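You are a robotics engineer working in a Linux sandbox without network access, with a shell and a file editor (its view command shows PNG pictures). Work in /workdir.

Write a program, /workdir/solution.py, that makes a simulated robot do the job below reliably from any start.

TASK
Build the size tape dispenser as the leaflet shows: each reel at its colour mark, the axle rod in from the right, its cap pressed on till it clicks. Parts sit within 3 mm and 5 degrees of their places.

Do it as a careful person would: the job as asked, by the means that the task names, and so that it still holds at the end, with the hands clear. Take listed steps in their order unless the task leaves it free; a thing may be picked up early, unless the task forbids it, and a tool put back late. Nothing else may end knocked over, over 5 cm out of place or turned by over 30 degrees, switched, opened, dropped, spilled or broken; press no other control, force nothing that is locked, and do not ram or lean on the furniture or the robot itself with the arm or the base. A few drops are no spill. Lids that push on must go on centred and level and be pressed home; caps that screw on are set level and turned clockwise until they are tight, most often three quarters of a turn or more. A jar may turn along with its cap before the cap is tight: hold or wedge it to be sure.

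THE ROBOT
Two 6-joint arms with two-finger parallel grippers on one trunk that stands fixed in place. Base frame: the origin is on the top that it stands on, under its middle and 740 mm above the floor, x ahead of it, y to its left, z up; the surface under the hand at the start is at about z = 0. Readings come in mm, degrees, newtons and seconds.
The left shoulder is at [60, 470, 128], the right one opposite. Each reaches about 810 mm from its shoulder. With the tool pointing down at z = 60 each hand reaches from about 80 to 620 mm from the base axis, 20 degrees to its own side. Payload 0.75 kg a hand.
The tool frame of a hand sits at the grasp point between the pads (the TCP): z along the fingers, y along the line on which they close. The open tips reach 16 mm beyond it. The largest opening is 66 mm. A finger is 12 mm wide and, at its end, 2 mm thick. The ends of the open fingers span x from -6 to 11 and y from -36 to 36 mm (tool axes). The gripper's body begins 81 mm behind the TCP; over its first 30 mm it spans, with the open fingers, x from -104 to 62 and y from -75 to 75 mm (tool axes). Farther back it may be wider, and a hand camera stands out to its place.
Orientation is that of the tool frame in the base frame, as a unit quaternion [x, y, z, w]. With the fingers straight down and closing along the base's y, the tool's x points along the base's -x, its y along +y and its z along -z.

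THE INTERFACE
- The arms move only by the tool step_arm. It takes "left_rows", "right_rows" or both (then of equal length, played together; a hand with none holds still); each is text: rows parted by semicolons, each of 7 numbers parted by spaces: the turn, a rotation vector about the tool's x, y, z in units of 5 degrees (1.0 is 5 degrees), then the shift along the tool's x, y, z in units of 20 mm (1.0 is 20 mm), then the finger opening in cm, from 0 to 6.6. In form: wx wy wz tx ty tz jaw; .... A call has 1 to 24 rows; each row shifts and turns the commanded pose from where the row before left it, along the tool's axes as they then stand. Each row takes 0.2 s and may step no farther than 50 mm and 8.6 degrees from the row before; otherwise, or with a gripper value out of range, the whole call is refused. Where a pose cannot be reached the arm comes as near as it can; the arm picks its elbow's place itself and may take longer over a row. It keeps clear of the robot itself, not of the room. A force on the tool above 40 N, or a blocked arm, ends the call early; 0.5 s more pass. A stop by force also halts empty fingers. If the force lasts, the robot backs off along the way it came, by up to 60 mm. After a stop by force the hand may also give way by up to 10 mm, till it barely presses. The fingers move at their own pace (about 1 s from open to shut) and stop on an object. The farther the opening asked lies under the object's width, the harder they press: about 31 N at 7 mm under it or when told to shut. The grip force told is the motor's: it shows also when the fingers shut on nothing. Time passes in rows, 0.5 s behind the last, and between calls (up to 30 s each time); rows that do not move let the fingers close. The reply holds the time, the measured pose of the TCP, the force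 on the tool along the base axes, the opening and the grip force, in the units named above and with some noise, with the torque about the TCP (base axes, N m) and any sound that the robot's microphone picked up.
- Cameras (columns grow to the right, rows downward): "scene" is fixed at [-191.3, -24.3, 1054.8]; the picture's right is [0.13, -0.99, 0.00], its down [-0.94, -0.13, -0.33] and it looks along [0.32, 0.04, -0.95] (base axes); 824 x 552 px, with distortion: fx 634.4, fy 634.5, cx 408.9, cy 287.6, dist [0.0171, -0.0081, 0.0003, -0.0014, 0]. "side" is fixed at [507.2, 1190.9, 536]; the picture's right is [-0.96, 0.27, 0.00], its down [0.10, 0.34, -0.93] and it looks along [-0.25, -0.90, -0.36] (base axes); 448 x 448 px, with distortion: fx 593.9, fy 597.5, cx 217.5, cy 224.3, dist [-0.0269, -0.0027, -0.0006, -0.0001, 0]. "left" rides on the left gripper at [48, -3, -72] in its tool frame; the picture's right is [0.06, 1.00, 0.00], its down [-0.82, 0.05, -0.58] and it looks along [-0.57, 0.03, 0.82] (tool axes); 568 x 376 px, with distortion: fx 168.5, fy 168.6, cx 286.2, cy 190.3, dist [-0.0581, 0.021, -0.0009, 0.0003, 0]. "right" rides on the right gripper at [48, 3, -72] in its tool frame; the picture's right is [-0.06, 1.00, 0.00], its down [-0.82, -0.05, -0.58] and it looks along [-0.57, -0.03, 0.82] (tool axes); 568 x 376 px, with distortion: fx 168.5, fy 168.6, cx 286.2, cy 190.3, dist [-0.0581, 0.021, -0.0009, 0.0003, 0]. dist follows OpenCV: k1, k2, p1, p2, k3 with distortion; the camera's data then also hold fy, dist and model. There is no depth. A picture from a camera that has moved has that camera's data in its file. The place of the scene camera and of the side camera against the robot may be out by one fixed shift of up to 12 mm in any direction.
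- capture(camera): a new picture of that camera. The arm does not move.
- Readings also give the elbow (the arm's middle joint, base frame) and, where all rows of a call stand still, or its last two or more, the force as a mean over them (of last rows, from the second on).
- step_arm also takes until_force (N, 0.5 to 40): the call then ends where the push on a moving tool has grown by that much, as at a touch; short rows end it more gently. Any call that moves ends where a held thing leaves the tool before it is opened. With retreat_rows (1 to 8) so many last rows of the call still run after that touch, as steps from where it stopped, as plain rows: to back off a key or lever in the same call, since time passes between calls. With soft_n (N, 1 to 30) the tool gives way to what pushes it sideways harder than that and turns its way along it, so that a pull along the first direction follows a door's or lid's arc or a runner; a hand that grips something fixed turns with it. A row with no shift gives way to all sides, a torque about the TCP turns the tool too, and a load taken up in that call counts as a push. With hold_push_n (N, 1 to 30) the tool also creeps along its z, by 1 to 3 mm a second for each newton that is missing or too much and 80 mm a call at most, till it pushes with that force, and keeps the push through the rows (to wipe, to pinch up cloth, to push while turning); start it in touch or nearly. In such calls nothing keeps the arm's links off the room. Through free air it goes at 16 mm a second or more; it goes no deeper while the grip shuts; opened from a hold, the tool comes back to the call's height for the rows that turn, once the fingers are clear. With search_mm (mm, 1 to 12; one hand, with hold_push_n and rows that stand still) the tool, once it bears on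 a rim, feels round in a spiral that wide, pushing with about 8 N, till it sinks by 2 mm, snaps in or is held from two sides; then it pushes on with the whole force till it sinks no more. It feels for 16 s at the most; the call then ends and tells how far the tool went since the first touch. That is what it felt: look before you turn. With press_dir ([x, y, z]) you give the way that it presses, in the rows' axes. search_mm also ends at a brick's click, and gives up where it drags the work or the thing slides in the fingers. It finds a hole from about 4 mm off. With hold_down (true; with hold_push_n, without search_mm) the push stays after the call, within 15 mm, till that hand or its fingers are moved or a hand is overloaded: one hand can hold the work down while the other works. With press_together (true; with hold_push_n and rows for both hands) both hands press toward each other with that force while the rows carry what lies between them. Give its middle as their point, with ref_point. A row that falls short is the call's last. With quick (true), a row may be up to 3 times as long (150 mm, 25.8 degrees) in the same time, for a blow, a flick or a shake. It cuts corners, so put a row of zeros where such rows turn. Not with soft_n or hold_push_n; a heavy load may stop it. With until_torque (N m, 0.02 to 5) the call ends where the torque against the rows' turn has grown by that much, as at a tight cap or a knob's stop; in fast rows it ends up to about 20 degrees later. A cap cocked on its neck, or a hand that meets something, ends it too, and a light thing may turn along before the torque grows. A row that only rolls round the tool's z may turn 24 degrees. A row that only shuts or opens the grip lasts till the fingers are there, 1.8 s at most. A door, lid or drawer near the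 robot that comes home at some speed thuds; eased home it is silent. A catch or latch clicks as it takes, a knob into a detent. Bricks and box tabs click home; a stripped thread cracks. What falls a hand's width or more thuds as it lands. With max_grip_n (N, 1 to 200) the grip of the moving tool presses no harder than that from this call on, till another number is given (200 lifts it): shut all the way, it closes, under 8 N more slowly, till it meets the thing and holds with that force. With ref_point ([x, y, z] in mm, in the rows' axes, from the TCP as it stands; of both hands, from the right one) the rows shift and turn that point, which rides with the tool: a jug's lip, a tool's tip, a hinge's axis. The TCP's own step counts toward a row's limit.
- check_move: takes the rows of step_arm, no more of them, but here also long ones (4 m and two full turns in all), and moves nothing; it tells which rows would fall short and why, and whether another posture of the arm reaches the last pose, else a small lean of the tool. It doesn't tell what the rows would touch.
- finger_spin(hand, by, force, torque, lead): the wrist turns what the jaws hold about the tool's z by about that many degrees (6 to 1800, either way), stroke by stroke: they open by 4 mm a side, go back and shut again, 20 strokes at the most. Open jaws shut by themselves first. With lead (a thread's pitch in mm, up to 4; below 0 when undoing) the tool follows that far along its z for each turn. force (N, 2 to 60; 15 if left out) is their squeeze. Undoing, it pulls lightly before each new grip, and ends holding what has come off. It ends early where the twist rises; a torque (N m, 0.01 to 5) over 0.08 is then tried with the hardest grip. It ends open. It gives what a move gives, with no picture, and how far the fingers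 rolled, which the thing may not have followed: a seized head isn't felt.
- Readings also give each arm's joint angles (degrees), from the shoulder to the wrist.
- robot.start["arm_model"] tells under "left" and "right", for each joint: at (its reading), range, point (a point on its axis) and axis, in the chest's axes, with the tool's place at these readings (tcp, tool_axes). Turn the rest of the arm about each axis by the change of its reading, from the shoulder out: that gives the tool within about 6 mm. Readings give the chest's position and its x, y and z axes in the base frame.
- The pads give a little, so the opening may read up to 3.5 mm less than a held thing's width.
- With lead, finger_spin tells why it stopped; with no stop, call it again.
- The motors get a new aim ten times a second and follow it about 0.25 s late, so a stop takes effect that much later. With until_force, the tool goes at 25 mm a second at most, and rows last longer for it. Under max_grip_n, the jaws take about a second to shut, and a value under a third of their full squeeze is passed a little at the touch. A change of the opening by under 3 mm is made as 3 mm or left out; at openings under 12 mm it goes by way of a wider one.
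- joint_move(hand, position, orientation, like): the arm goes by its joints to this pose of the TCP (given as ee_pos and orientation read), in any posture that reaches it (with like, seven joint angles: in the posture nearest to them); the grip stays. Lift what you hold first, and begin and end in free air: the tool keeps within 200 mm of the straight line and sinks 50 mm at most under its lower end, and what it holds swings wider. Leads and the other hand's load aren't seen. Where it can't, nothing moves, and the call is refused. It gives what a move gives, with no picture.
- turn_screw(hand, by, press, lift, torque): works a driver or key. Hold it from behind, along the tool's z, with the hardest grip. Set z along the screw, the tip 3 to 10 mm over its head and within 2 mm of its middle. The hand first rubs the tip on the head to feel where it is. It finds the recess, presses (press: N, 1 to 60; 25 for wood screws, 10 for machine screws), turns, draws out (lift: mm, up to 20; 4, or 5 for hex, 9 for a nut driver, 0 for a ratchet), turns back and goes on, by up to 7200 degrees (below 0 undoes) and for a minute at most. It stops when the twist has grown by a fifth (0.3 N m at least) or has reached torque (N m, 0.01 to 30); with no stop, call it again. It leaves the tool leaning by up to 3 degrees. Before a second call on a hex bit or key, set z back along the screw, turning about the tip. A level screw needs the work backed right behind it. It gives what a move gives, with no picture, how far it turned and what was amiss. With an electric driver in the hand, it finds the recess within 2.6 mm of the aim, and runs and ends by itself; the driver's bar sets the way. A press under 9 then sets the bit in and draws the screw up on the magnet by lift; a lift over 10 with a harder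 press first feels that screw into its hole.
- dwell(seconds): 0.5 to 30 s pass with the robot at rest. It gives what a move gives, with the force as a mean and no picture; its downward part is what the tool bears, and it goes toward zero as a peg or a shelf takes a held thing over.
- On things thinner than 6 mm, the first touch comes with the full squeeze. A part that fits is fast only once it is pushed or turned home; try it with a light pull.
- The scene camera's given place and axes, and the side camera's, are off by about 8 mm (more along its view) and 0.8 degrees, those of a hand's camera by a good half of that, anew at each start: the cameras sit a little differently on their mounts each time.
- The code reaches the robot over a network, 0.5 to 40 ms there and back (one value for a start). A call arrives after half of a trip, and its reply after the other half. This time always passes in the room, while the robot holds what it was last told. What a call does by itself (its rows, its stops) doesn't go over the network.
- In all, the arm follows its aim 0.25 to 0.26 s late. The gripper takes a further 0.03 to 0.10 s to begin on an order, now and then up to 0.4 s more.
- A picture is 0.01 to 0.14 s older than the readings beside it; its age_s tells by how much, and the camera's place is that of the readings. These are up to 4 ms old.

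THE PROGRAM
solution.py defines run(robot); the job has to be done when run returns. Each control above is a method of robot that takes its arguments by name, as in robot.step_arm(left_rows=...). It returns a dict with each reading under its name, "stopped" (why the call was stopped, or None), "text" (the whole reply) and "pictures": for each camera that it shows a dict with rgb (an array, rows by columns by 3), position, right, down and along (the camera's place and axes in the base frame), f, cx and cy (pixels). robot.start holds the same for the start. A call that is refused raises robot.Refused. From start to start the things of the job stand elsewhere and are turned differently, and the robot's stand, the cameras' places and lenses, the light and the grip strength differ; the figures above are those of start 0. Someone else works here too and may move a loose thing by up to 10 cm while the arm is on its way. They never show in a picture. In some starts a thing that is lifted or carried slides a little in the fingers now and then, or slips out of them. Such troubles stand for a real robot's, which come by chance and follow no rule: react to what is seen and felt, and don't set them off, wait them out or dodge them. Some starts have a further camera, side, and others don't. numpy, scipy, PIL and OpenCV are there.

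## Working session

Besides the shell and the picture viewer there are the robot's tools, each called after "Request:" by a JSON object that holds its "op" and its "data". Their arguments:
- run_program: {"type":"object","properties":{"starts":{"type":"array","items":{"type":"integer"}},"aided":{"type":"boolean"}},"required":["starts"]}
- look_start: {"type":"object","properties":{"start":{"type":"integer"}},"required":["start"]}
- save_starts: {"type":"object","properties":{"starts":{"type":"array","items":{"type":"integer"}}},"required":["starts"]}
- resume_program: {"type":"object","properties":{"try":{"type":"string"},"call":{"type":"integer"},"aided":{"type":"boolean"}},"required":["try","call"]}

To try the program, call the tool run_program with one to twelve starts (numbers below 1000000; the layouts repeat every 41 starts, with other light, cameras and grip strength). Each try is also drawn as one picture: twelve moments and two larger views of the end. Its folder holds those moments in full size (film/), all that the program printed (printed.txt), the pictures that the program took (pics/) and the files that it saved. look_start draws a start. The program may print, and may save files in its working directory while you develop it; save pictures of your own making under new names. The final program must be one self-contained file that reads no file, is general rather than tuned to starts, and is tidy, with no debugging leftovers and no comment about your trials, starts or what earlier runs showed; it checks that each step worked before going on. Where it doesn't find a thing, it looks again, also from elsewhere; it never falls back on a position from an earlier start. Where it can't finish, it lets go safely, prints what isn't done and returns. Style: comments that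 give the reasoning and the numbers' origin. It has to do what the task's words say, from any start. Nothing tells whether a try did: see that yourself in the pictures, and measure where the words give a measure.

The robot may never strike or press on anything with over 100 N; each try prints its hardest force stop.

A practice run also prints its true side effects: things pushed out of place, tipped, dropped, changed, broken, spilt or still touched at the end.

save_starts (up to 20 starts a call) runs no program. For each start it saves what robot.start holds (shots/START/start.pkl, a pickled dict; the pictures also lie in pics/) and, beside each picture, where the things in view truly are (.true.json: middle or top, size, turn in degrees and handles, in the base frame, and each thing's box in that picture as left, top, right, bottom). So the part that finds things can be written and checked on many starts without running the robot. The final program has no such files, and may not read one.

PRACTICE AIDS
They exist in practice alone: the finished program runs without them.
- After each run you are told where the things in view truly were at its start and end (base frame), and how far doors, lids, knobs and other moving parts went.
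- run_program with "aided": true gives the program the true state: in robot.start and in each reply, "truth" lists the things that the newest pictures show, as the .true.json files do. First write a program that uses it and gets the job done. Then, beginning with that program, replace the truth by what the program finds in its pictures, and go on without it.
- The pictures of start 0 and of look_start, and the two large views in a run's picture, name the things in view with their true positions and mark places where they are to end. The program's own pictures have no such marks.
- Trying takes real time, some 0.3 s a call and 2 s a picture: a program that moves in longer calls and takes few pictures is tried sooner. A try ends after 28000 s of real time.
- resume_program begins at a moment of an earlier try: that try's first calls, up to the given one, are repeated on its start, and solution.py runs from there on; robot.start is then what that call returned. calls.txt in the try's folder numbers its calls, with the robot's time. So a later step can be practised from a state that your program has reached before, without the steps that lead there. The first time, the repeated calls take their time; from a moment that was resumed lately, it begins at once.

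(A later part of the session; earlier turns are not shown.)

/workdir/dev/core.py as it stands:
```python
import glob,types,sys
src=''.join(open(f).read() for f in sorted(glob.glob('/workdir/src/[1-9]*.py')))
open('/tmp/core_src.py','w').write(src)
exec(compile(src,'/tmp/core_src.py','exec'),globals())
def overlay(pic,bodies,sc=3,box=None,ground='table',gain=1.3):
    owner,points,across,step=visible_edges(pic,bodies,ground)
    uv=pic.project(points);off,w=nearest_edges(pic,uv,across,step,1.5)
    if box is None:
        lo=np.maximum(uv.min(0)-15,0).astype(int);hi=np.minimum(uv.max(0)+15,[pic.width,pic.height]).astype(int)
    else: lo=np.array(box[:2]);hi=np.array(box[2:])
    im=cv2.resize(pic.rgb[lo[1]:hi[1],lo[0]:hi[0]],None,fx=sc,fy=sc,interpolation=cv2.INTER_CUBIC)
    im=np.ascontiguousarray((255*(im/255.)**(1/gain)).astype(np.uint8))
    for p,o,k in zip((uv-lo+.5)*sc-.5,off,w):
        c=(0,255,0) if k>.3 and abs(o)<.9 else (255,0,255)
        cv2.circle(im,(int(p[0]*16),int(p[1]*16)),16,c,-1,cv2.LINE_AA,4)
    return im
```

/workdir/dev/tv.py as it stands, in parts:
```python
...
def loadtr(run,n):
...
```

```bash
cd /workdir; grep -E "^\[(10[5-9]|11[0-2]|26[0-9]|27[0-3]) " runs/031_start54/log.txt | cut -c1-200; cat src/20_vision.py
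```

```text
[107 199s]   #53 base+divider BAS706/91 DIV75/28
[107 199s] fit divider 0.28 [-0.   -0.1   0.    0.19 -0.    0.12]
[110 205s]   #54 base+divider BAS615/85 DIV121/27
[110 205s]   #55 divider DIV141/22
[110 205s] fit divider 0.27 [-0.48  0.02  2.09  0.   -0.06  0.  ]
[261 412s] miss [-0.36 -0.28  9.86 -0.3  -0.14 -0.23]
[262 413s]   pressed 2.00 4.56
[263 414s]   pressed 2.00 0.98
[264 415s]   pressed 2.00 0.70
[264 415s] down [-1.16  0.41  0.7   0.32  0.31  0.02] [ 0.  -1.3  2.7]
[271 425s]   #74 base+divider BAS261/33 DIV102/60 DIV141/85 DIV147/76 DIV89/84 DIV168/70
[271 425s]   #75 base+divider BAS262/35 DIV102/60 DIV140/85 DIV148/75 DIV92/83 DIV170/70
[271 425s]   #76 base+divider BAS212/26 DIV53/3 DIV100/76 DIV143/84 DIV146/77 DIV85/88
[271 425s]   #77 base+divider BAS243/34 DIV143/81 DIV146/76 DIV93/81 DIV172/70 DIV172/4
[271 425s] TROUBLE the base is not where it was


# ---------------------------------------------------------------------------
# Pictures and the fitting of shapes to their edges
# ---------------------------------------------------------------------------

# Colours (RGB) of the materials' upward faces as the hand cameras show them.
PAINT = dict(table=(165, 165, 150), walnut=(142, 90, 60), groove=(45, 25, 15),
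             ply=(205, 172, 115), rack=(75, 76, 80), board=(165, 130, 86),
             red=(178, 53, 54), yellow=(228, 184, 59), green=(60, 127, 73),
             blue=(68, 93, 158), tape=(200, 195, 180), orange=(187, 91, 28),
             brass=(125, 89, 28), steel=(120, 118, 114), black=(34, 32, 32),
             knob=(58, 56, 56), hole=(40, 30, 20))
MATERIALS = list(PAINT)
VAGUE = ('groove', 'hole', 'tape', 'steel')     # no colour to go by
# Brightness, red against green and yellow against blue. Brightness counts
# least, as shadows change it most.
OPPONENT = np.array([[1 / 6, 1 / 6, 1 / 6], [1.2, -1.2, 0], [0.45, 0.45, -0.9]], np.float32)
PAINT_FEATURES = np.array([PAINT[m] for m in MATERIALS], float) @ OPPONENT.T


def tint_of(rgb):
    rgb = np.log(np.asarray(rgb, np.float32) + 10)
    return np.stack([rgb.mean(-1), rgb[..., 0] - rgb[..., 1], rgb[..., 1] - rgb[..., 2]], -1)


class Picture:
    """One camera picture with its lens; T is the camera's pose (x right, y down, z along)."""

    def __init__(self, data):
        self.rgb = np.asarray(data['rgb'])
        self.height, self.width = self.rgb.shape[:2]
        self.focal = np.array([data['f'], data.get('fy', data['f'])], float)
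        self.centre = np.array([data['cx'], data['cy']], float)
        self.dist = np.array(data.get('dist', np.zeros(5)), float)
        axes = np.c_[data['right'], data['down'], data['along']]
        self.T = pose(data['position'], Rotation.from_matrix(axes).as_matrix())
        self.features = cv2.GaussianBlur(self.rgb.astype(np.float32) @ OPPONENT.T, (0, 0), 0.6)
        self.blind = np.zeros((self.height, self.width), bool)
        # A fit may move the camera by about sigma along and about the axes of pivot.
        self.pivot, self.sigma = self.T.copy(), np.zeros(6)
        self._tints = None

    def move(self, M):
        self.T, self.pivot = M @ self.T, M @ self.pivot

    def _distort(self, xy):
        k1, k2, p1, p2, k3 = self.dist
        x, y = xy[..., 0], xy[..., 1]
        r2 = np.minimum(x * x + y * y, 6.0)     # the polynomial holds inside the picture only
        gain = 1 + r2 * (k1 + r2 * (k2 + r2 * k3))
        return np.stack([x * gain + 2 * p1 * x * y + p2 * (r2 + 2 * x * x),
                         y * gain + p1 * (r2 + 2 * y * y) + 2 * p2 * x * y], -1)

    def pixels(self, local):
        """Pixels of points given in the camera's own axes."""
        xy = local[..., :2] / np.maximum(local[..., 2:], 1.0)
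        return self._distort(xy) * self.focal + self.centre

    def project(self, points):
        return self.pixels(apply(inv(self.T), points))

    def rays(self, uv):
        """Unit directions of the rays through pixels, in the room's axes."""
        want = (np.asarray(uv, float) - self.centre) / self.focal
        xy = want.copy()
        for _ in range(12):
            xy += 0.8 * (want - self._distort(xy))
        return unit(np.concatenate([xy, np.ones_like(xy[..., :1])], -1)) @ self.T[:3, :3].T

    def on_level(self, uv, z):
        """Where the rays through pixels meet the level plane at height z."""
        d = self.rays(uv)
        return self.T[:3, 3] + d * (z - self.T[2, 3]) / np.minimum(d[..., 2:], -1e-6)

    def sample(self, uv, image=None):
        """Values between the pixels; uv is rows x columns x 2."""
        uv = uv.astype(np.float32)
        return cv2.remap(self.features if image is None else image, uv[..., 0], uv[..., 1],
                         cv2.INTER_LINEAR, borderMode=cv2.BORDER_REPLICATE)

    def shows(self, uv, margin=3):
        """Which pixels lie inside the picture and not behind the hand's own fingers."""
        u, v = uv[..., 0], uv[..., 1]
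        inside = (u > margin) & (u < self.width - 1 - margin) & (v > margin) & (v < self.height - 1 - margin)
        return inside & ~self.blind[np.where(inside, v, 0).astype(int), np.where(inside, u, 0).astype(int)]

    def tints(self):
        """Log brightness and log colour ratios, balanced so that the grey table has its usual colour."""
        if self._tints is None:
            tints, table = tint_of(cv2.GaussianBlur(self.rgb, (0, 0), 0.8)), tint_of(PAINT['table'])
            grid = np.stack(np.meshgrid(np.arange(0, 480, 12), np.arange(-480, 481, 12), [0]), -1).reshape(-1, 3)
            grid = grid[(grid - self.T[:3, 3]) @ self.T[:3, 2] > 20]
            uv = self.project(grid)
            u, v = uv[self.shows(uv)].astype(int).T
            grey = tints[v, u]
            grey = grey[(norm(grey[:, 1:] - table[1:], axis=1) < 0.22) & (grey[:, 0] > table[0] - 0.6)]
            self._tints = tints + (table - np.median(grey, 0) if len(grey) > 40 else 0)
        return self._tints


class Shape:
    """A rigid shape of boxes and cylinders, with sample points along their edges."""

    def __init__(self):
        self.boxes, self.rounds = [], []
        self.points, self.tangents = np.zeros((0, 3)), np.zeros((0, 3))

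    def line(self, a, b, spacing=3.0):
        a, b = np.array(a, float), np.array(b, float)
        n = max(1, int(round(norm(b - a) / spacing)))
        self.points = np.r_[self.points, a + (b - a) * ((np.arange(n) + 0.5) / n)[:, None]]
        self.tangents = np.r_[self.tangents, np.tile(unit(b - a), (n, 1))]

    def box(self, xs, ys, zs, material, spacing=3.0):
        """A box between the given bounds; without a spacing it only hides what is behind it."""
        self.boxes.append((np.array([xs, ys, zs], float).T, MATERIALS.index(material)))
        if spacing:
            for i in (0, 1):
                for j in (0, 1):
                    self.line((xs[0], ys[i], zs[j]), (xs[1], ys[i], zs[j]), spacing)
                    self.line((xs[i], ys[0], zs[j]), (xs[i], ys[1], zs[j]), spacing)
                    self.line((xs[i], ys[j], zs[0]), (xs[i], ys[j], zs[1]), spacing)
        return self

    def round(self, radius, ys, material, x=0.0, z=0.0, spacing=2.0):
        """A cylinder along y through (x, z)."""
        self.rounds.append((radius, np.array(ys, float), np.array([x, 0, z], float),
                            MATERIALS.index(material), spacing))
        if spacing:
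            a = np.linspace(0, 2 * np.pi, max(12, int(2 * np.pi * radius / spacing)), endpoint=False)
            for y in ys if abs(ys[1] - ys[0]) > 0.2 else ys[:1]:
                self.points = np.r_[self.points, np.c_[x + radius * np.cos(a), 0 * a + y, z + radius * np.sin(a)]]
                self.tangents = np.r_[self.tangents, np.c_[-np.sin(a), 0 * a, np.cos(a)]]
        return self

    def join(self, other, offset):
        """Adds the solids of another shape, shifted by offset."""
        self.points = np.r_[self.points, other.points + offset]
        self.boxes += [(bounds + offset, material) for bounds, material in other.boxes]
        self.rounds += [(radius, ys + offset[1], middle + offset * [1, 0, 1], material, None)
                        for radius, ys, middle, material, _ in other.rounds]

    def edges(self, eye):
        """The edge samples, with the cylinders' outlines as seen from eye."""
        points, tangents = [self.points], [self.tangents]
        for radius, ys, middle, _, spacing in self.rounds:
            n = int((ys[1] - ys[0]) / spacing) if spacing else 0
            to_eye = (eye - middle)[[0, 2]]
            if n == 0 or norm(to_eye) < 1.05 * radius:
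                continue
            y = ys[0] + (ys[1] - ys[0]) * (np.arange(n) + 0.5) / n
            for side in (-1, 1):
                a = np.arctan2(to_eye[1], to_eye[0]) + side * np.arccos(radius / norm(to_eye))
                points.append(middle + np.c_[0 * y + radius * np.cos(a), y, 0 * y + radius * np.sin(a)])
                tangents.append(np.tile([0.0, 1.0, 0.0], (n, 1)))
        return np.concatenate(points), np.concatenate(tangents)

    def cast(self, eye, rays):
        """Distance, material and surface normal of the first hit of each ray."""
        rays = np.where(np.abs(rays) < 1e-9, 1e-9, rays)
        depth, paint, normal = np.full(len(rays), np.inf), np.zeros(len(rays), int), np.zeros((len(rays), 3))
        for bounds, material in self.boxes:
            t = (bounds[:, None, :] - eye) / rays
            enter = t.min(0)
            near = enter.max(1)
            hit = np.flatnonzero((near < t.max(0).min(1)) & (near > 0) & (near < depth))
            axis = enter[hit].argmax(1)
            depth[hit], paint[hit], normal[hit] = near[hit], material, 0
            normal[hit, axis] = -np.sign(rays[hit, axis])
        for radius, ys, middle, material, _ in self.rounds:
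            o, d = (eye - middle)[[0, 2]], rays[:, [0, 2]]
            a, b = (d * d).sum(1), d @ o
            square = b * b - a * (o @ o - radius ** 2)
            root = np.sqrt(np.maximum(square, 0))
            t = (ys[:, None] - eye[1]) / rays[:, 1]
            side, end = (-b - root) / a, t.min(0)
            near = np.maximum(side, end)
            hit = np.flatnonzero((square > 0) & (near < np.minimum((-b + root) / a, t.max(0)))
                                 & (near > 0) & (near < depth))
            depth[hit], paint[hit] = near[hit], material
            outward = (eye - middle + rays[hit] * near[hit, None]) * [1, 0, 1] / radius
            normal[hit] = np.where((side > end)[hit, None], outward, -np.sign(rays[hit]) * [0, 1, 0])
        return depth, paint, normal

    def distance(self, points, enough):
        """How far each point lies outside the shape; beyond enough, only roughly."""
        if len(self.points):
            rough = np.maximum(self.points.min(0) - points, points - self.points.max(0)).max(1)
            if rough.min() > enough:
                return rough
        gaps = [np.maximum(bounds[0] - points, points - bounds[1]) for bounds, _ in self.boxes]
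        gaps += [np.c_[norm((points - middle)[:, [0, 2]], axis=1) - radius,
                       np.maximum(ys[0] - points[:, 1], points[:, 1] - ys[1])] for radius, ys, middle, _, _ in self.rounds]
        return np.min([norm(np.maximum(g, 0), axis=1) + np.minimum(g.max(1), 0) for g in gaps], 0)


class Body:
    """A shape at a pose, for one fit.

    sigma: how far it may be off, along and about its own axes (0: not at all).
    on: a body that it sits in, or a picture whose hand holds it; it moves with that.
    used: False if it only hides other things.
    """

    def __init__(self, shape, T, sigma=(0,) * 6, on=None, used=True):
        self.shape, self.T, self.sigma = shape, T.copy(), np.array(sigma, float)
        self.on, self.used = on, used
        self.seen, self.match, self.spread = 0, 0.0, self.sigma

    @property
    def pivot(self):
        return self.T

    def move(self, M):
        self.T = M @ self.T


def look_through(pic, bodies, uv, ground):
    """Distance and expected colour of what the pixels uv show."""
    eye, rays = pic.T[:3, 3], pic.rays(uv)
    depth = np.full(len(uv), 1e4)
    paint, normal = np.full(len(uv), MATERIALS.index(ground)), np.tile([0.0, 0.0, 1.0], (len(uv), 1))
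    for body in bodies:
        d, m, n = body.shape.cast(apply(inv(body.T), eye), rays @ body.T[:3, :3])
        hit = d < depth
        depth[hit], paint[hit], normal[hit] = d[hit], m[hit], n[hit] @ body.T[:3, :3].T
    # The light comes from above: upright faces show about half as bright.
    shade = 0.55 + 0.45 * np.clip(normal[:, 2], -0.3, 1)
    return depth, PAINT_FEATURES[paint] * shade[:, None]


def visible_edges(pic, bodies, ground):
    """The edge samples in view: owner, point, pixel normal and expected colour step."""
    eye = pic.T[:3, 3]
    owner, points, tangents = [], [], []
    for i, body in enumerate(bodies):
        if body.used:
            p, t = body.shape.edges(apply(inv(body.T), eye))
            owner.append(np.full(len(p), i))
            points.append(apply(body.T, p))
            tangents.append(t @ body.T[:3, :3].T)
    owner, points, tangents = map(np.concatenate, (owner, points, tangents))
    uv = pic.project(points)
    along = pic.project(points + tangents) - uv
    keep = pic.shows(uv) & ((points - eye) @ pic.T[:3, 2] > 15)
    # An edge seen end on says little; of samples that crowd in one place, one is enough.
    keep &= norm(np.cross(tangents, unit(points - eye)), axis=1) > 0.2
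    owner, points, uv, along = owner[keep], points[keep], uv[keep], unit(along[keep])
    across = np.c_[-along[:, 1], along[:, 0]]
    across *= np.where(across @ [0.8, 0.6] < 0, -1, 1)[:, None]
    offsets = np.array([-0.15, 0.15, -1.3, 1.3])
    depth, colour = look_through(pic, bodies, (uv + offsets[:, None, None] * across).reshape(-1, 2), ground)
    depth, colour = depth.reshape(4, -1), colour.reshape(4, -1, 3)
    step, wide_step = colour[1] - colour[0], colour[3] - colour[2]
    size = norm(step, axis=1)
    keep = (depth[:2].min(0) > norm(points - eye, axis=1) - 3.5) & (size > 12)
    # Where a second edge runs within the blur, the two cannot be told apart.
    keep &= norm(wide_step - step, axis=1) < 0.6 * size
    cell = np.c_[np.floor(uv / 2), np.round(across * 1.2)][keep]
    index = np.flatnonzero(keep)[np.unique(cell, axis=0, return_index=True)[1]]
    return owner[index], points[index], across[index], step[index]


def edge_strength(pic, uv, across, step, reach):
    """How well the picture shows the expected colour step, every half pixel across each edge."""
    offsets = np.arange(-reach - 1.5, reach + 1.6, 0.5)
    line = uv[:, None] + offsets[None, :, None] * across[:, None]
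    along = np.c_[across[:, 1], -across[:, 0]][:, None]
    profile = (pic.sample(line - along) + pic.sample(line) + pic.sample(line + along)) / 3
    change = profile[:, 4:] - profile[:, :-4]
    # Steps count in proportion to the brightness about them, so shadows do no harm.
    light = 95 / (15 + profile[..., 0].max(1))
    strength = np.einsum('nkc,nc->nk', change, unit(step)) * (light / np.sqrt(45 * norm(step, axis=1)))[:, None]
    return offsets[2:-2], np.where(pic.shows(line[:, 2:-2], 1), strength, 0)


def nearest_edges(pic, uv, across, step, reach):
    """For each sample the offset (pixels) of the likeliest edge and its weight (0: none)."""
    offsets, strength = edge_strength(pic, uv, across, step, reach)
    middle = strength[:, 1:-1]
    peak = (middle >= strength[:, :-2]) & (middle > strength[:, 2:]) & (middle > 0.1)
    merit = np.where(peak, np.sqrt(np.clip(middle, 0, 0.8)) * np.exp(-0.5 * (offsets[1:-1] / reach) ** 2), 0)
    k, n = merit.argmax(1) + 1, np.arange(len(uv))
    a, b, c = strength[n, k - 1], strength[n, k], strength[n, k + 1]
    offset = offsets[k] + 0.25 * (a - c) / np.minimum(a - 2 * b + c, -1e-6) * (merit.max(1) > 0)
    return offset, np.where(merit.max(1) > 0, np.clip(b / 0.4, 0, 1), 0)


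def twist(points, T):
    """How points move (n x 3 x 6) with small steps (mm, degrees) along and about the axes of T."""
    axes = T[:3, :3].T
    turning = np.radians(np.cross(axes[None], (points - T[:3, 3])[:, None]))
    return np.concatenate([np.broadcast_to(axes, turning.shape), turning], 1).transpose(0, 2, 1)


def move_all(things, steps):
    """Moves each picture and body by its own step and by that of what carries it."""
    moves = [t.pivot @ step_pose(step) @ inv(t.pivot) for t, step in zip(things, steps)]
    for thing, move in zip(things, moves):
        carrier = getattr(thing, 'on', None)
        thing.move(moves[things.index(carrier)] @ move if carrier in things else move)


def fit(pictures, bodies, reaches=(6, 4, 2.5, 1.5), ground='table'):
    """Moves the cameras and the bodies till the bodies' edges lie on those of the pictures.

    Each pass looks for edges within its reach (pixels). Afterwards each body tells how
    many of its samples were in view (seen), what share was found (match) and how sure
    its pose is (spread, covariance).
    """
    things = pictures + bodies
    sigma = np.concatenate([t.sigma for t in things])
    free = sigma > 0
    total = np.zeros(len(sigma))
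    for reach in reaches:
        parts = []
        for pic in pictures:
            owner, points, across, step = visible_edges(pic, bodies, ground)
            if len(owner) == 0:
                continue
            uv = pic.project(points)
            slope = np.stack([((pic.project(points + 0.1 * e) - uv) * across).sum(1) * 10 for e in np.eye(3)], 1)
            J = np.zeros((len(uv), len(things), 6))
            J[:, things.index(pic)] = -np.einsum('nc,ncd->nd', slope, twist(points, pic.pivot))
            for i, body in enumerate(bodies):
                mine = owner == i
                for moved in (body, body.on):
                    if moved in things:
                        J[mine, things.index(moved)] += np.einsum('nc,ncd->nd', slope[mine],
                                                                  twist(points[mine], moved.pivot))
            # The shapes are true to about 0.3 mm, which near the lens is more than a pixel.
            scale = np.hypot(1, 0.3 * norm(slope, axis=1))
            offset, weight = nearest_edges(pic, uv, across, step, reach + 0.5)
            parts.append((owner, J.reshape(len(uv), -1)[:, free] / scale[:, None], offset / scale, weight))
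        if not parts:
            break
        owner, J, offset, weight = map(np.concatenate, zip(*parts))
        x = np.zeros(free.sum())
        # Neighbouring samples err alike, so each counts as if it were 1.2 pixels unsure.
        for width in reach * np.array([1.0, 0.6, 0.4, 0.3, 0.3, 0.3]):
            w = weight / (1 + ((offset - J @ x) / max(width, 0.5)) ** 2) ** 2 / 1.2 ** 2
            H = (J.T * w) @ J + np.diag(sigma[free] ** -2.0)
            x = np.linalg.solve(H, (J.T * w) @ offset - total[free] / sigma[free] ** 2)
        change, covariance = np.zeros(len(sigma)), np.zeros((len(sigma), len(sigma)))
        change[free], covariance[np.ix_(free, free)] = x, inv(H)
        total += change
        move_all(things, change.reshape(-1, 6))
        for i, thing in enumerate(things):
            thing.covariance = covariance[6 * i:6 * i + 6, 6 * i:6 * i + 6]
            thing.spread = np.sqrt(np.diag(thing.covariance))
        found = (weight > 0.3) & (np.abs(offset - J @ x) < 0.9)
        for i, body in enumerate(bodies):
            body.seen = int((owner == i).sum())
            body.match = found[owner == i].sum() / max(body.seen, 1)


def search(pic, bodies, ground='table', tries=2500):
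    """Brings the camera and the first body near their fit from far off: random trial poses,
    narrowed down on ever sharper copies of the picture. Bodies that sit in the first go along."""
    main = bodies[0]
    riders = [i for i, b in enumerate(bodies) if b is main or b.on is main]
    owner, points, across, step = visible_edges(pic, bodies, ground)
    random = np.random.default_rng(0)
    index = random.permutation(np.flatnonzero(np.isin(owner, riders)))[:260]
    if len(index) < 6:
        return
    points, across, step = points[index], across[index], step[index]
    sigma = np.r_[pic.sigma * (main.on is not pic), main.sigma]

    def moves(trials, T):
        M = np.tile(np.eye(4), (len(trials), 1, 1))
        M[:, :3, :3], M[:, :3, 3] = Rotation.from_rotvec(np.radians(trials[:, 3:])).as_matrix(), trials[:, :3]
        return T @ M @ inv(T)

    def project(trials):
        M = inv(moves(trials[:, :6], pic.pivot) @ pic.T) @ moves(trials[:, 6:], main.T)
        return pic.pixels(points @ M[:, :3, :3].transpose(0, 2, 1) + M[:, None, :3, 3])

    trials = np.r_[np.zeros((1, 12)), 1.2 * random.normal(size=(tries, 12))] * (sigma > 0)
    # The blur matches the spacing of the trials, in pixels.
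    scatter = np.median(norm(project(trials[1:200] * sigma) - pic.project(points), axis=2))
    for width in (0.45, 0.25, 0.14, 0.08, 0.04):
        blur = float(np.clip(0.45 * width * scatter, 0.8, 4.0))
        image = cv2.GaussianBlur(pic.features, (0, 0), blur)
        uv = project(trials * sigma)
        low, high = pic.sample(uv - 1.2 * blur * across, image), pic.sample(uv + 1.2 * blur * across, image)
        light = 95 / (15 + np.maximum(low[..., 0], high[..., 0]))
        strength = ((high - low) * unit(step)).sum(2) * light / np.sqrt(45 * norm(step, axis=1))
        score = np.where(pic.shows(uv, 1), np.clip(strength, -0.2, 0.6), 0.05).mean(1) - 0.001 * (trials ** 2).sum(1)
        best = trials[np.argsort(-score)[:40]]
        trials = np.r_[best, np.repeat(best, tries // 80, 0)]
        trials[40:] += 0.6 * width * random.normal(size=trials[40:].shape) * (sigma > 0)
    steps = np.zeros((1 + len(bodies), 6))
    steps[:2] = (best[0] * sigma).reshape(2, 6)
    move_all([pic] + bodies, steps)


def likeness(tints, material):
    """From 0 to 1: how much tints look like the material, lit or in shade."""
    paint = tint_of(PAINT[material])
    off = tints - paint
    bright = np.maximum(np.maximum(off[..., 0] - 0.2, -0.7 - off[..., 0]), 0) / 0.2
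    # Strong colours fade or deepen with the light far more than their hue changes.
    depth, hue = norm(paint[1:]), unit(paint[1:] + 1e-3)
    along = off[..., 1:] @ hue / (0.08 + 0.27 * depth)
    aside = off[..., 1:] @ np.array([-hue[1], hue[0]]) / (0.07 + 0.07 * depth)
    return np.exp(-0.5 * (bright ** 2 + along ** 2 + aside ** 2)).astype(np.float32)


def spot(pic, shape, T, level, radius, yaws=(0,), cell=2.0, most=3):
    """Looks for a shape within radius of the pose T, turned about the upright by any of yaws.

    The picture is flattened onto the plane at height level and compared with the shape's
    colours, which also have to end at its outline. Gives the best few as (score, pose).
    """
    extent = int(norm(shape.points, axis=1).max() * 1.25 / cell) + 6
    span = extent + int(radius / cell)
    steps = np.arange(-span, span + 1) * cell
    ground = np.stack(np.meshgrid(T[0, 3] + steps, T[1, 3] + steps, [level], indexing='ij'), -1)[:, :, 0]
    eye, uv = pic.T[:3, 3], pic.project(ground)
    shown = (pic.shows(uv, 1) & ((ground - eye) @ pic.T[:3, 2] > 20)).astype(np.float32)
    tints = pic.sample(uv, pic.tints())
    middle = slice(span - extent, span + extent + 1)
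    rays = unit(ground[middle, middle] - eye).reshape(-1, 3)
    maps, scores, poses = {}, [], []

    def total(image, mask):
        return cv2.matchTemplate(image, mask.astype(np.float32), cv2.TM_CCORR)

    for yaw in yaws:
        poses.append(pose(T[:3, 3], (turn('z', yaw) @ T)[:3, :3]))
        depth, paint, _ = shape.cast(apply(inv(poses[-1]), eye), rays @ poses[-1][:3, :3])
        paint = np.where(np.isfinite(depth), paint, -1).reshape(2 * extent + 1, -1)
        counts = {m: (paint == i).sum() for i, m in enumerate(MATERIALS) if m not in VAGUE and (paint == i).any()}
        if not counts:
            return []
        for m in counts:
            if m not in maps:
                maps[m] = likeness(tints, m) * shown
        inner = np.isin(paint, [MATERIALS.index(m) for m in counts])
        away = cv2.distanceTransform((paint < 0).astype(np.uint8), cv2.DIST_L2, 3) * cell
        rim = (away > 3) & (away < 12)
        # What is out of view counts for nothing, but at least half has to be in view.
        inside = sum(total(maps[m], paint == MATERIALS.index(m)) for m in counts)
        inside /= np.maximum(total(shown, inner), 0.5 * inner.sum()) + 0.1 * inner.sum()
        outside = total(maps[max(counts, key=counts.get)], rim) / np.maximum(total(shown, rim), 0.3 * rim.sum())
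        scores.append(inside - outside)
    turned, score = np.argmax(scores, 0), np.max(scores, 0)
    x, y = np.meshgrid(*[steps[extent:len(steps) - extent]] * 2, indexing='ij')
    score[np.hypot(x, y) > radius + cell] = -1
    found = []
    for _ in range(most):
        k = np.unravel_index(score.argmax(), score.shape)
        if score[k] > 0.1:
            found.append((float(score[k]), shift(x[k], y[k]) @ poses[turned[k]]))
        score[np.hypot(x - x[k], y - y[k]) < 22] = -1
    return found
```

```bash
cd /workdir/dev; python tv.py 031_start54 53 54 74 -f; python tv.py 031_start54 74 -r >/dev/null; cp ../v/a.png ../v/b.png; python tv.py 031_start54 53 54 74 -f
```

```text
(no output)
```

View /workdir/v/a.png

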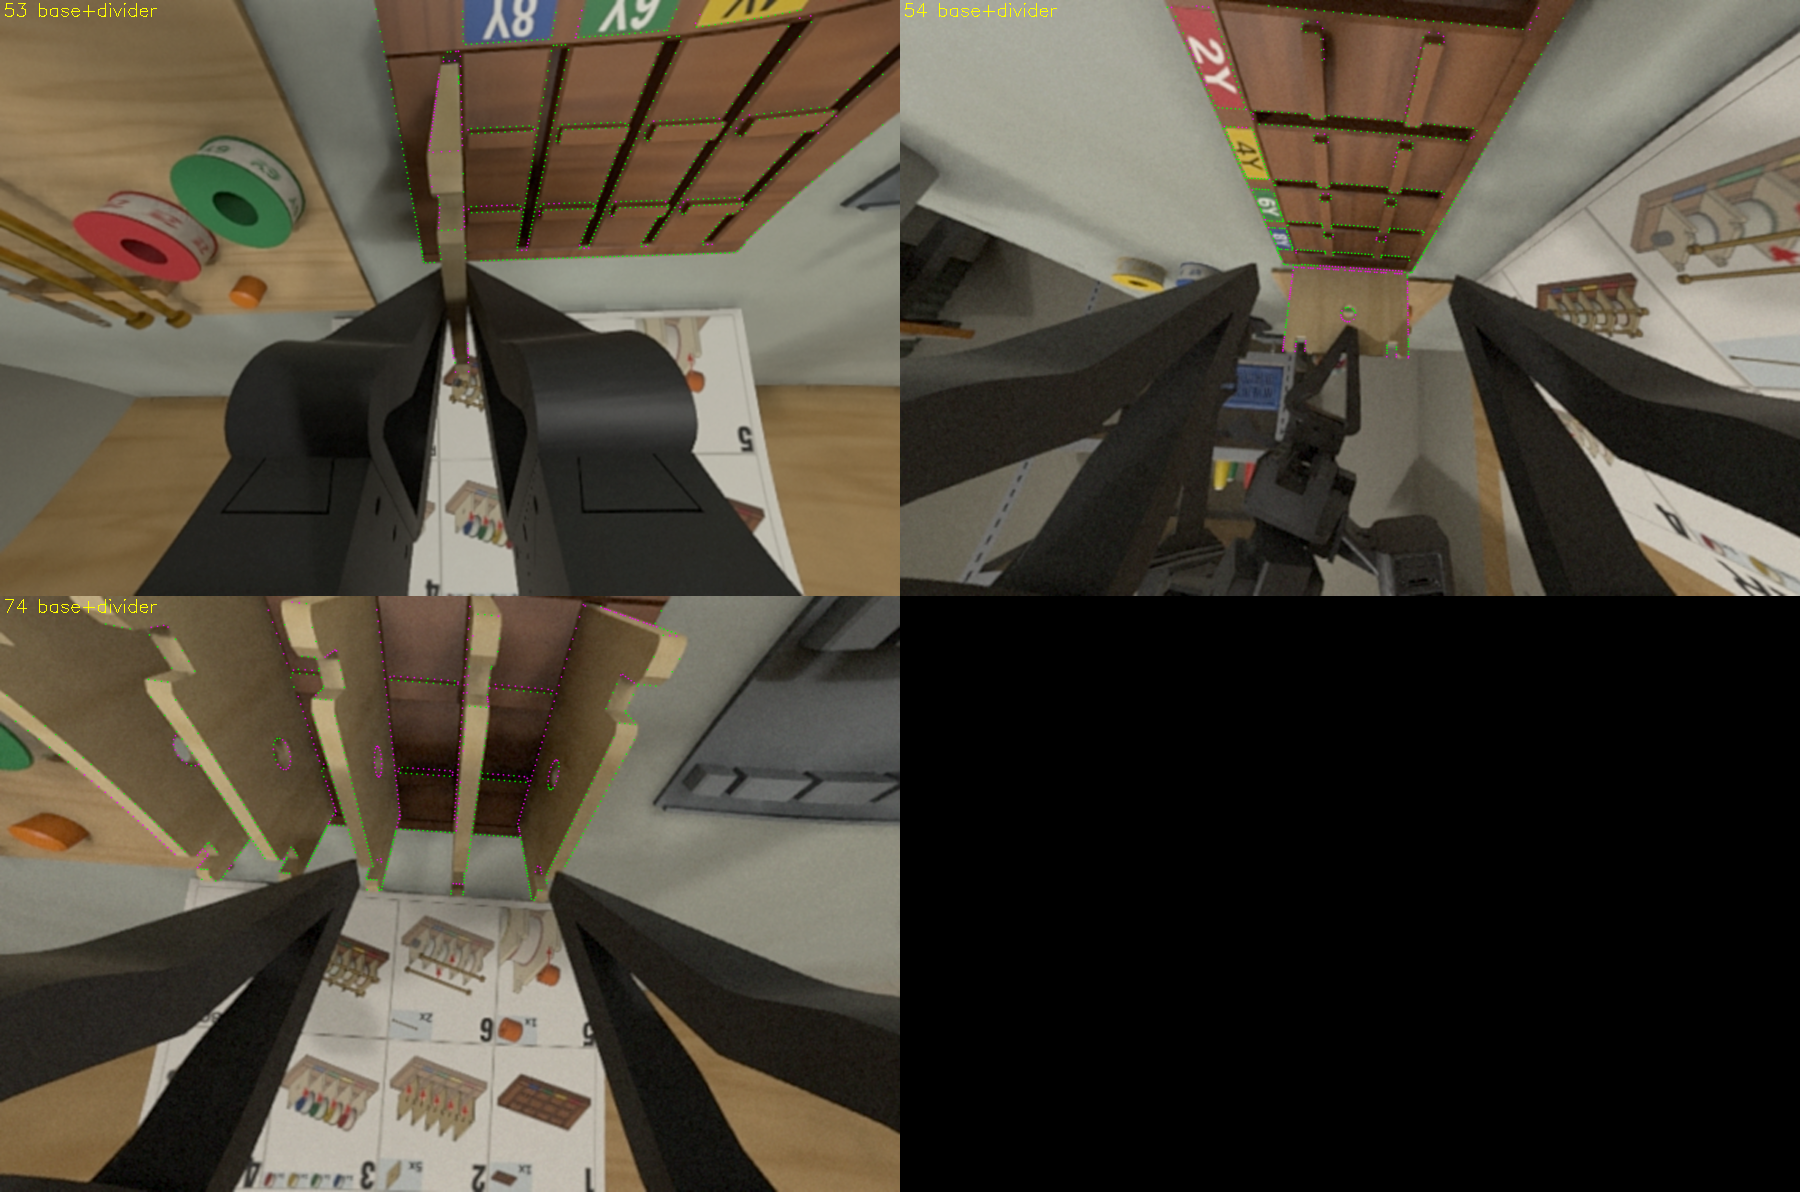

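```bash
cd /workdir/dev; cat core.py | head -60; grep -E "^\[(9[0-9]|10[0-9]|11[0-9]|12[0-2]) " ../runs/031_start54/log.txt | cut -c1-160
cat > /tmp/z.py <<'E'
import sys; sys.path.insert(0,'/workdir/dev')
from tv import *
ims=[]
for n,box in((53,(240,10,340,240)),(54,(230,150,340,245)),(55,(230,150,340,245))):
    pics,bodies,d=loadtr('031_start54',n)
    im=overlay(pics[0],bodies,6,box); f=600/im.shape[0]; ims.append(cv2.resize(im,None,fx=f,fy=f))
cv2.imwrite('/workdir/v/a.png',np.hstack(ims)[:,:,::-1])
E
python /tmp/z.py
```

```text
import glob,types,sys
src=''.join(open(f).read() for f in sorted(glob.glob('/workdir/src/[1-9]*.py')))
open('/tmp/core_src.py','w').write(src)
exec(compile(src,'/tmp/core_src.py','exec'),globals())
def overlay(pic,bodies,sc=3,box=None,ground='table',gain=1.3):
    owner,points,across,step=visible_edges(pic,bodies,ground)
    uv=pic.project(points);off,w=nearest_edges(pic,uv,across,step,1.5)
    if box is None:
        lo=np.maximum(uv.min(0)-15,0).astype(int);hi=np.minimum(uv.max(0)+15,[pic.width,pic.height]).astype(int)
    else: lo=np.array(box[:2]);hi=np.array(box[2:])
    im=cv2.resize(pic.rgb[lo[1]:hi[1],lo[0]:hi[0]],None,fx=sc,fy=sc,interpolation=cv2.INTER_CUBIC)
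    im=np.ascontiguousarray((255*(im/255.)**(1/gain)).astype(np.uint8))
    for p,o,k in zip((uv-lo+.5)*sc-.5,off,w):
        c=(0,255,0) if k>.3 and abs(o)<.9 else (255,0,255)
        cv2.circle(im,(int(p[0]*16),int(p[1]*16)),16,c,-1,cv2.LINE_AA,4)
    return im
[91 183s]   #51 base+divider BAS730/88 DIV134/82
[91 183s] fit divider 0.82 [ 0.1  -0.26  0.25  0.38  0.17  0.01]
[96 189s] took divider 5.00
[103 196s]   #52 base+divider BAS686/93 DIV90/30
[103 196s] fit divider 0.30 [ 0.   -0.1  -0.    0.11 -0.    0.16]
[107 199s]   #53 base+divider BAS706/91 DIV75/28
[107 199s] fit divider 0.28 [-0.   -0.1   0.    0.19 -0.    0.12]
[110 205s]   #54 base+divider BAS615/85 DIV121/27
[110 205s]   #55 divider DIV141/22
[110 205s] fit divider 0.27 [-0.48  0.02  2.09  0.   -0.06  0.  ]
[114 210s] miss [ 0.24 -0.   11.48  0.16 -0.22 -0.04]
[115 212s]   pressed 2.00 10.77
[116 213s]   pressed 3.30 9.81
[117 214s]   pressed 3.30 4.72
[118 215s]   pressed 3.30 1.56
[119 216s]   pressed 3.30 0.38
[119 216s] down [-0.06 -0.01  0.38  0.16  0.16  0.06] [0.8 2.2 6.9]
```

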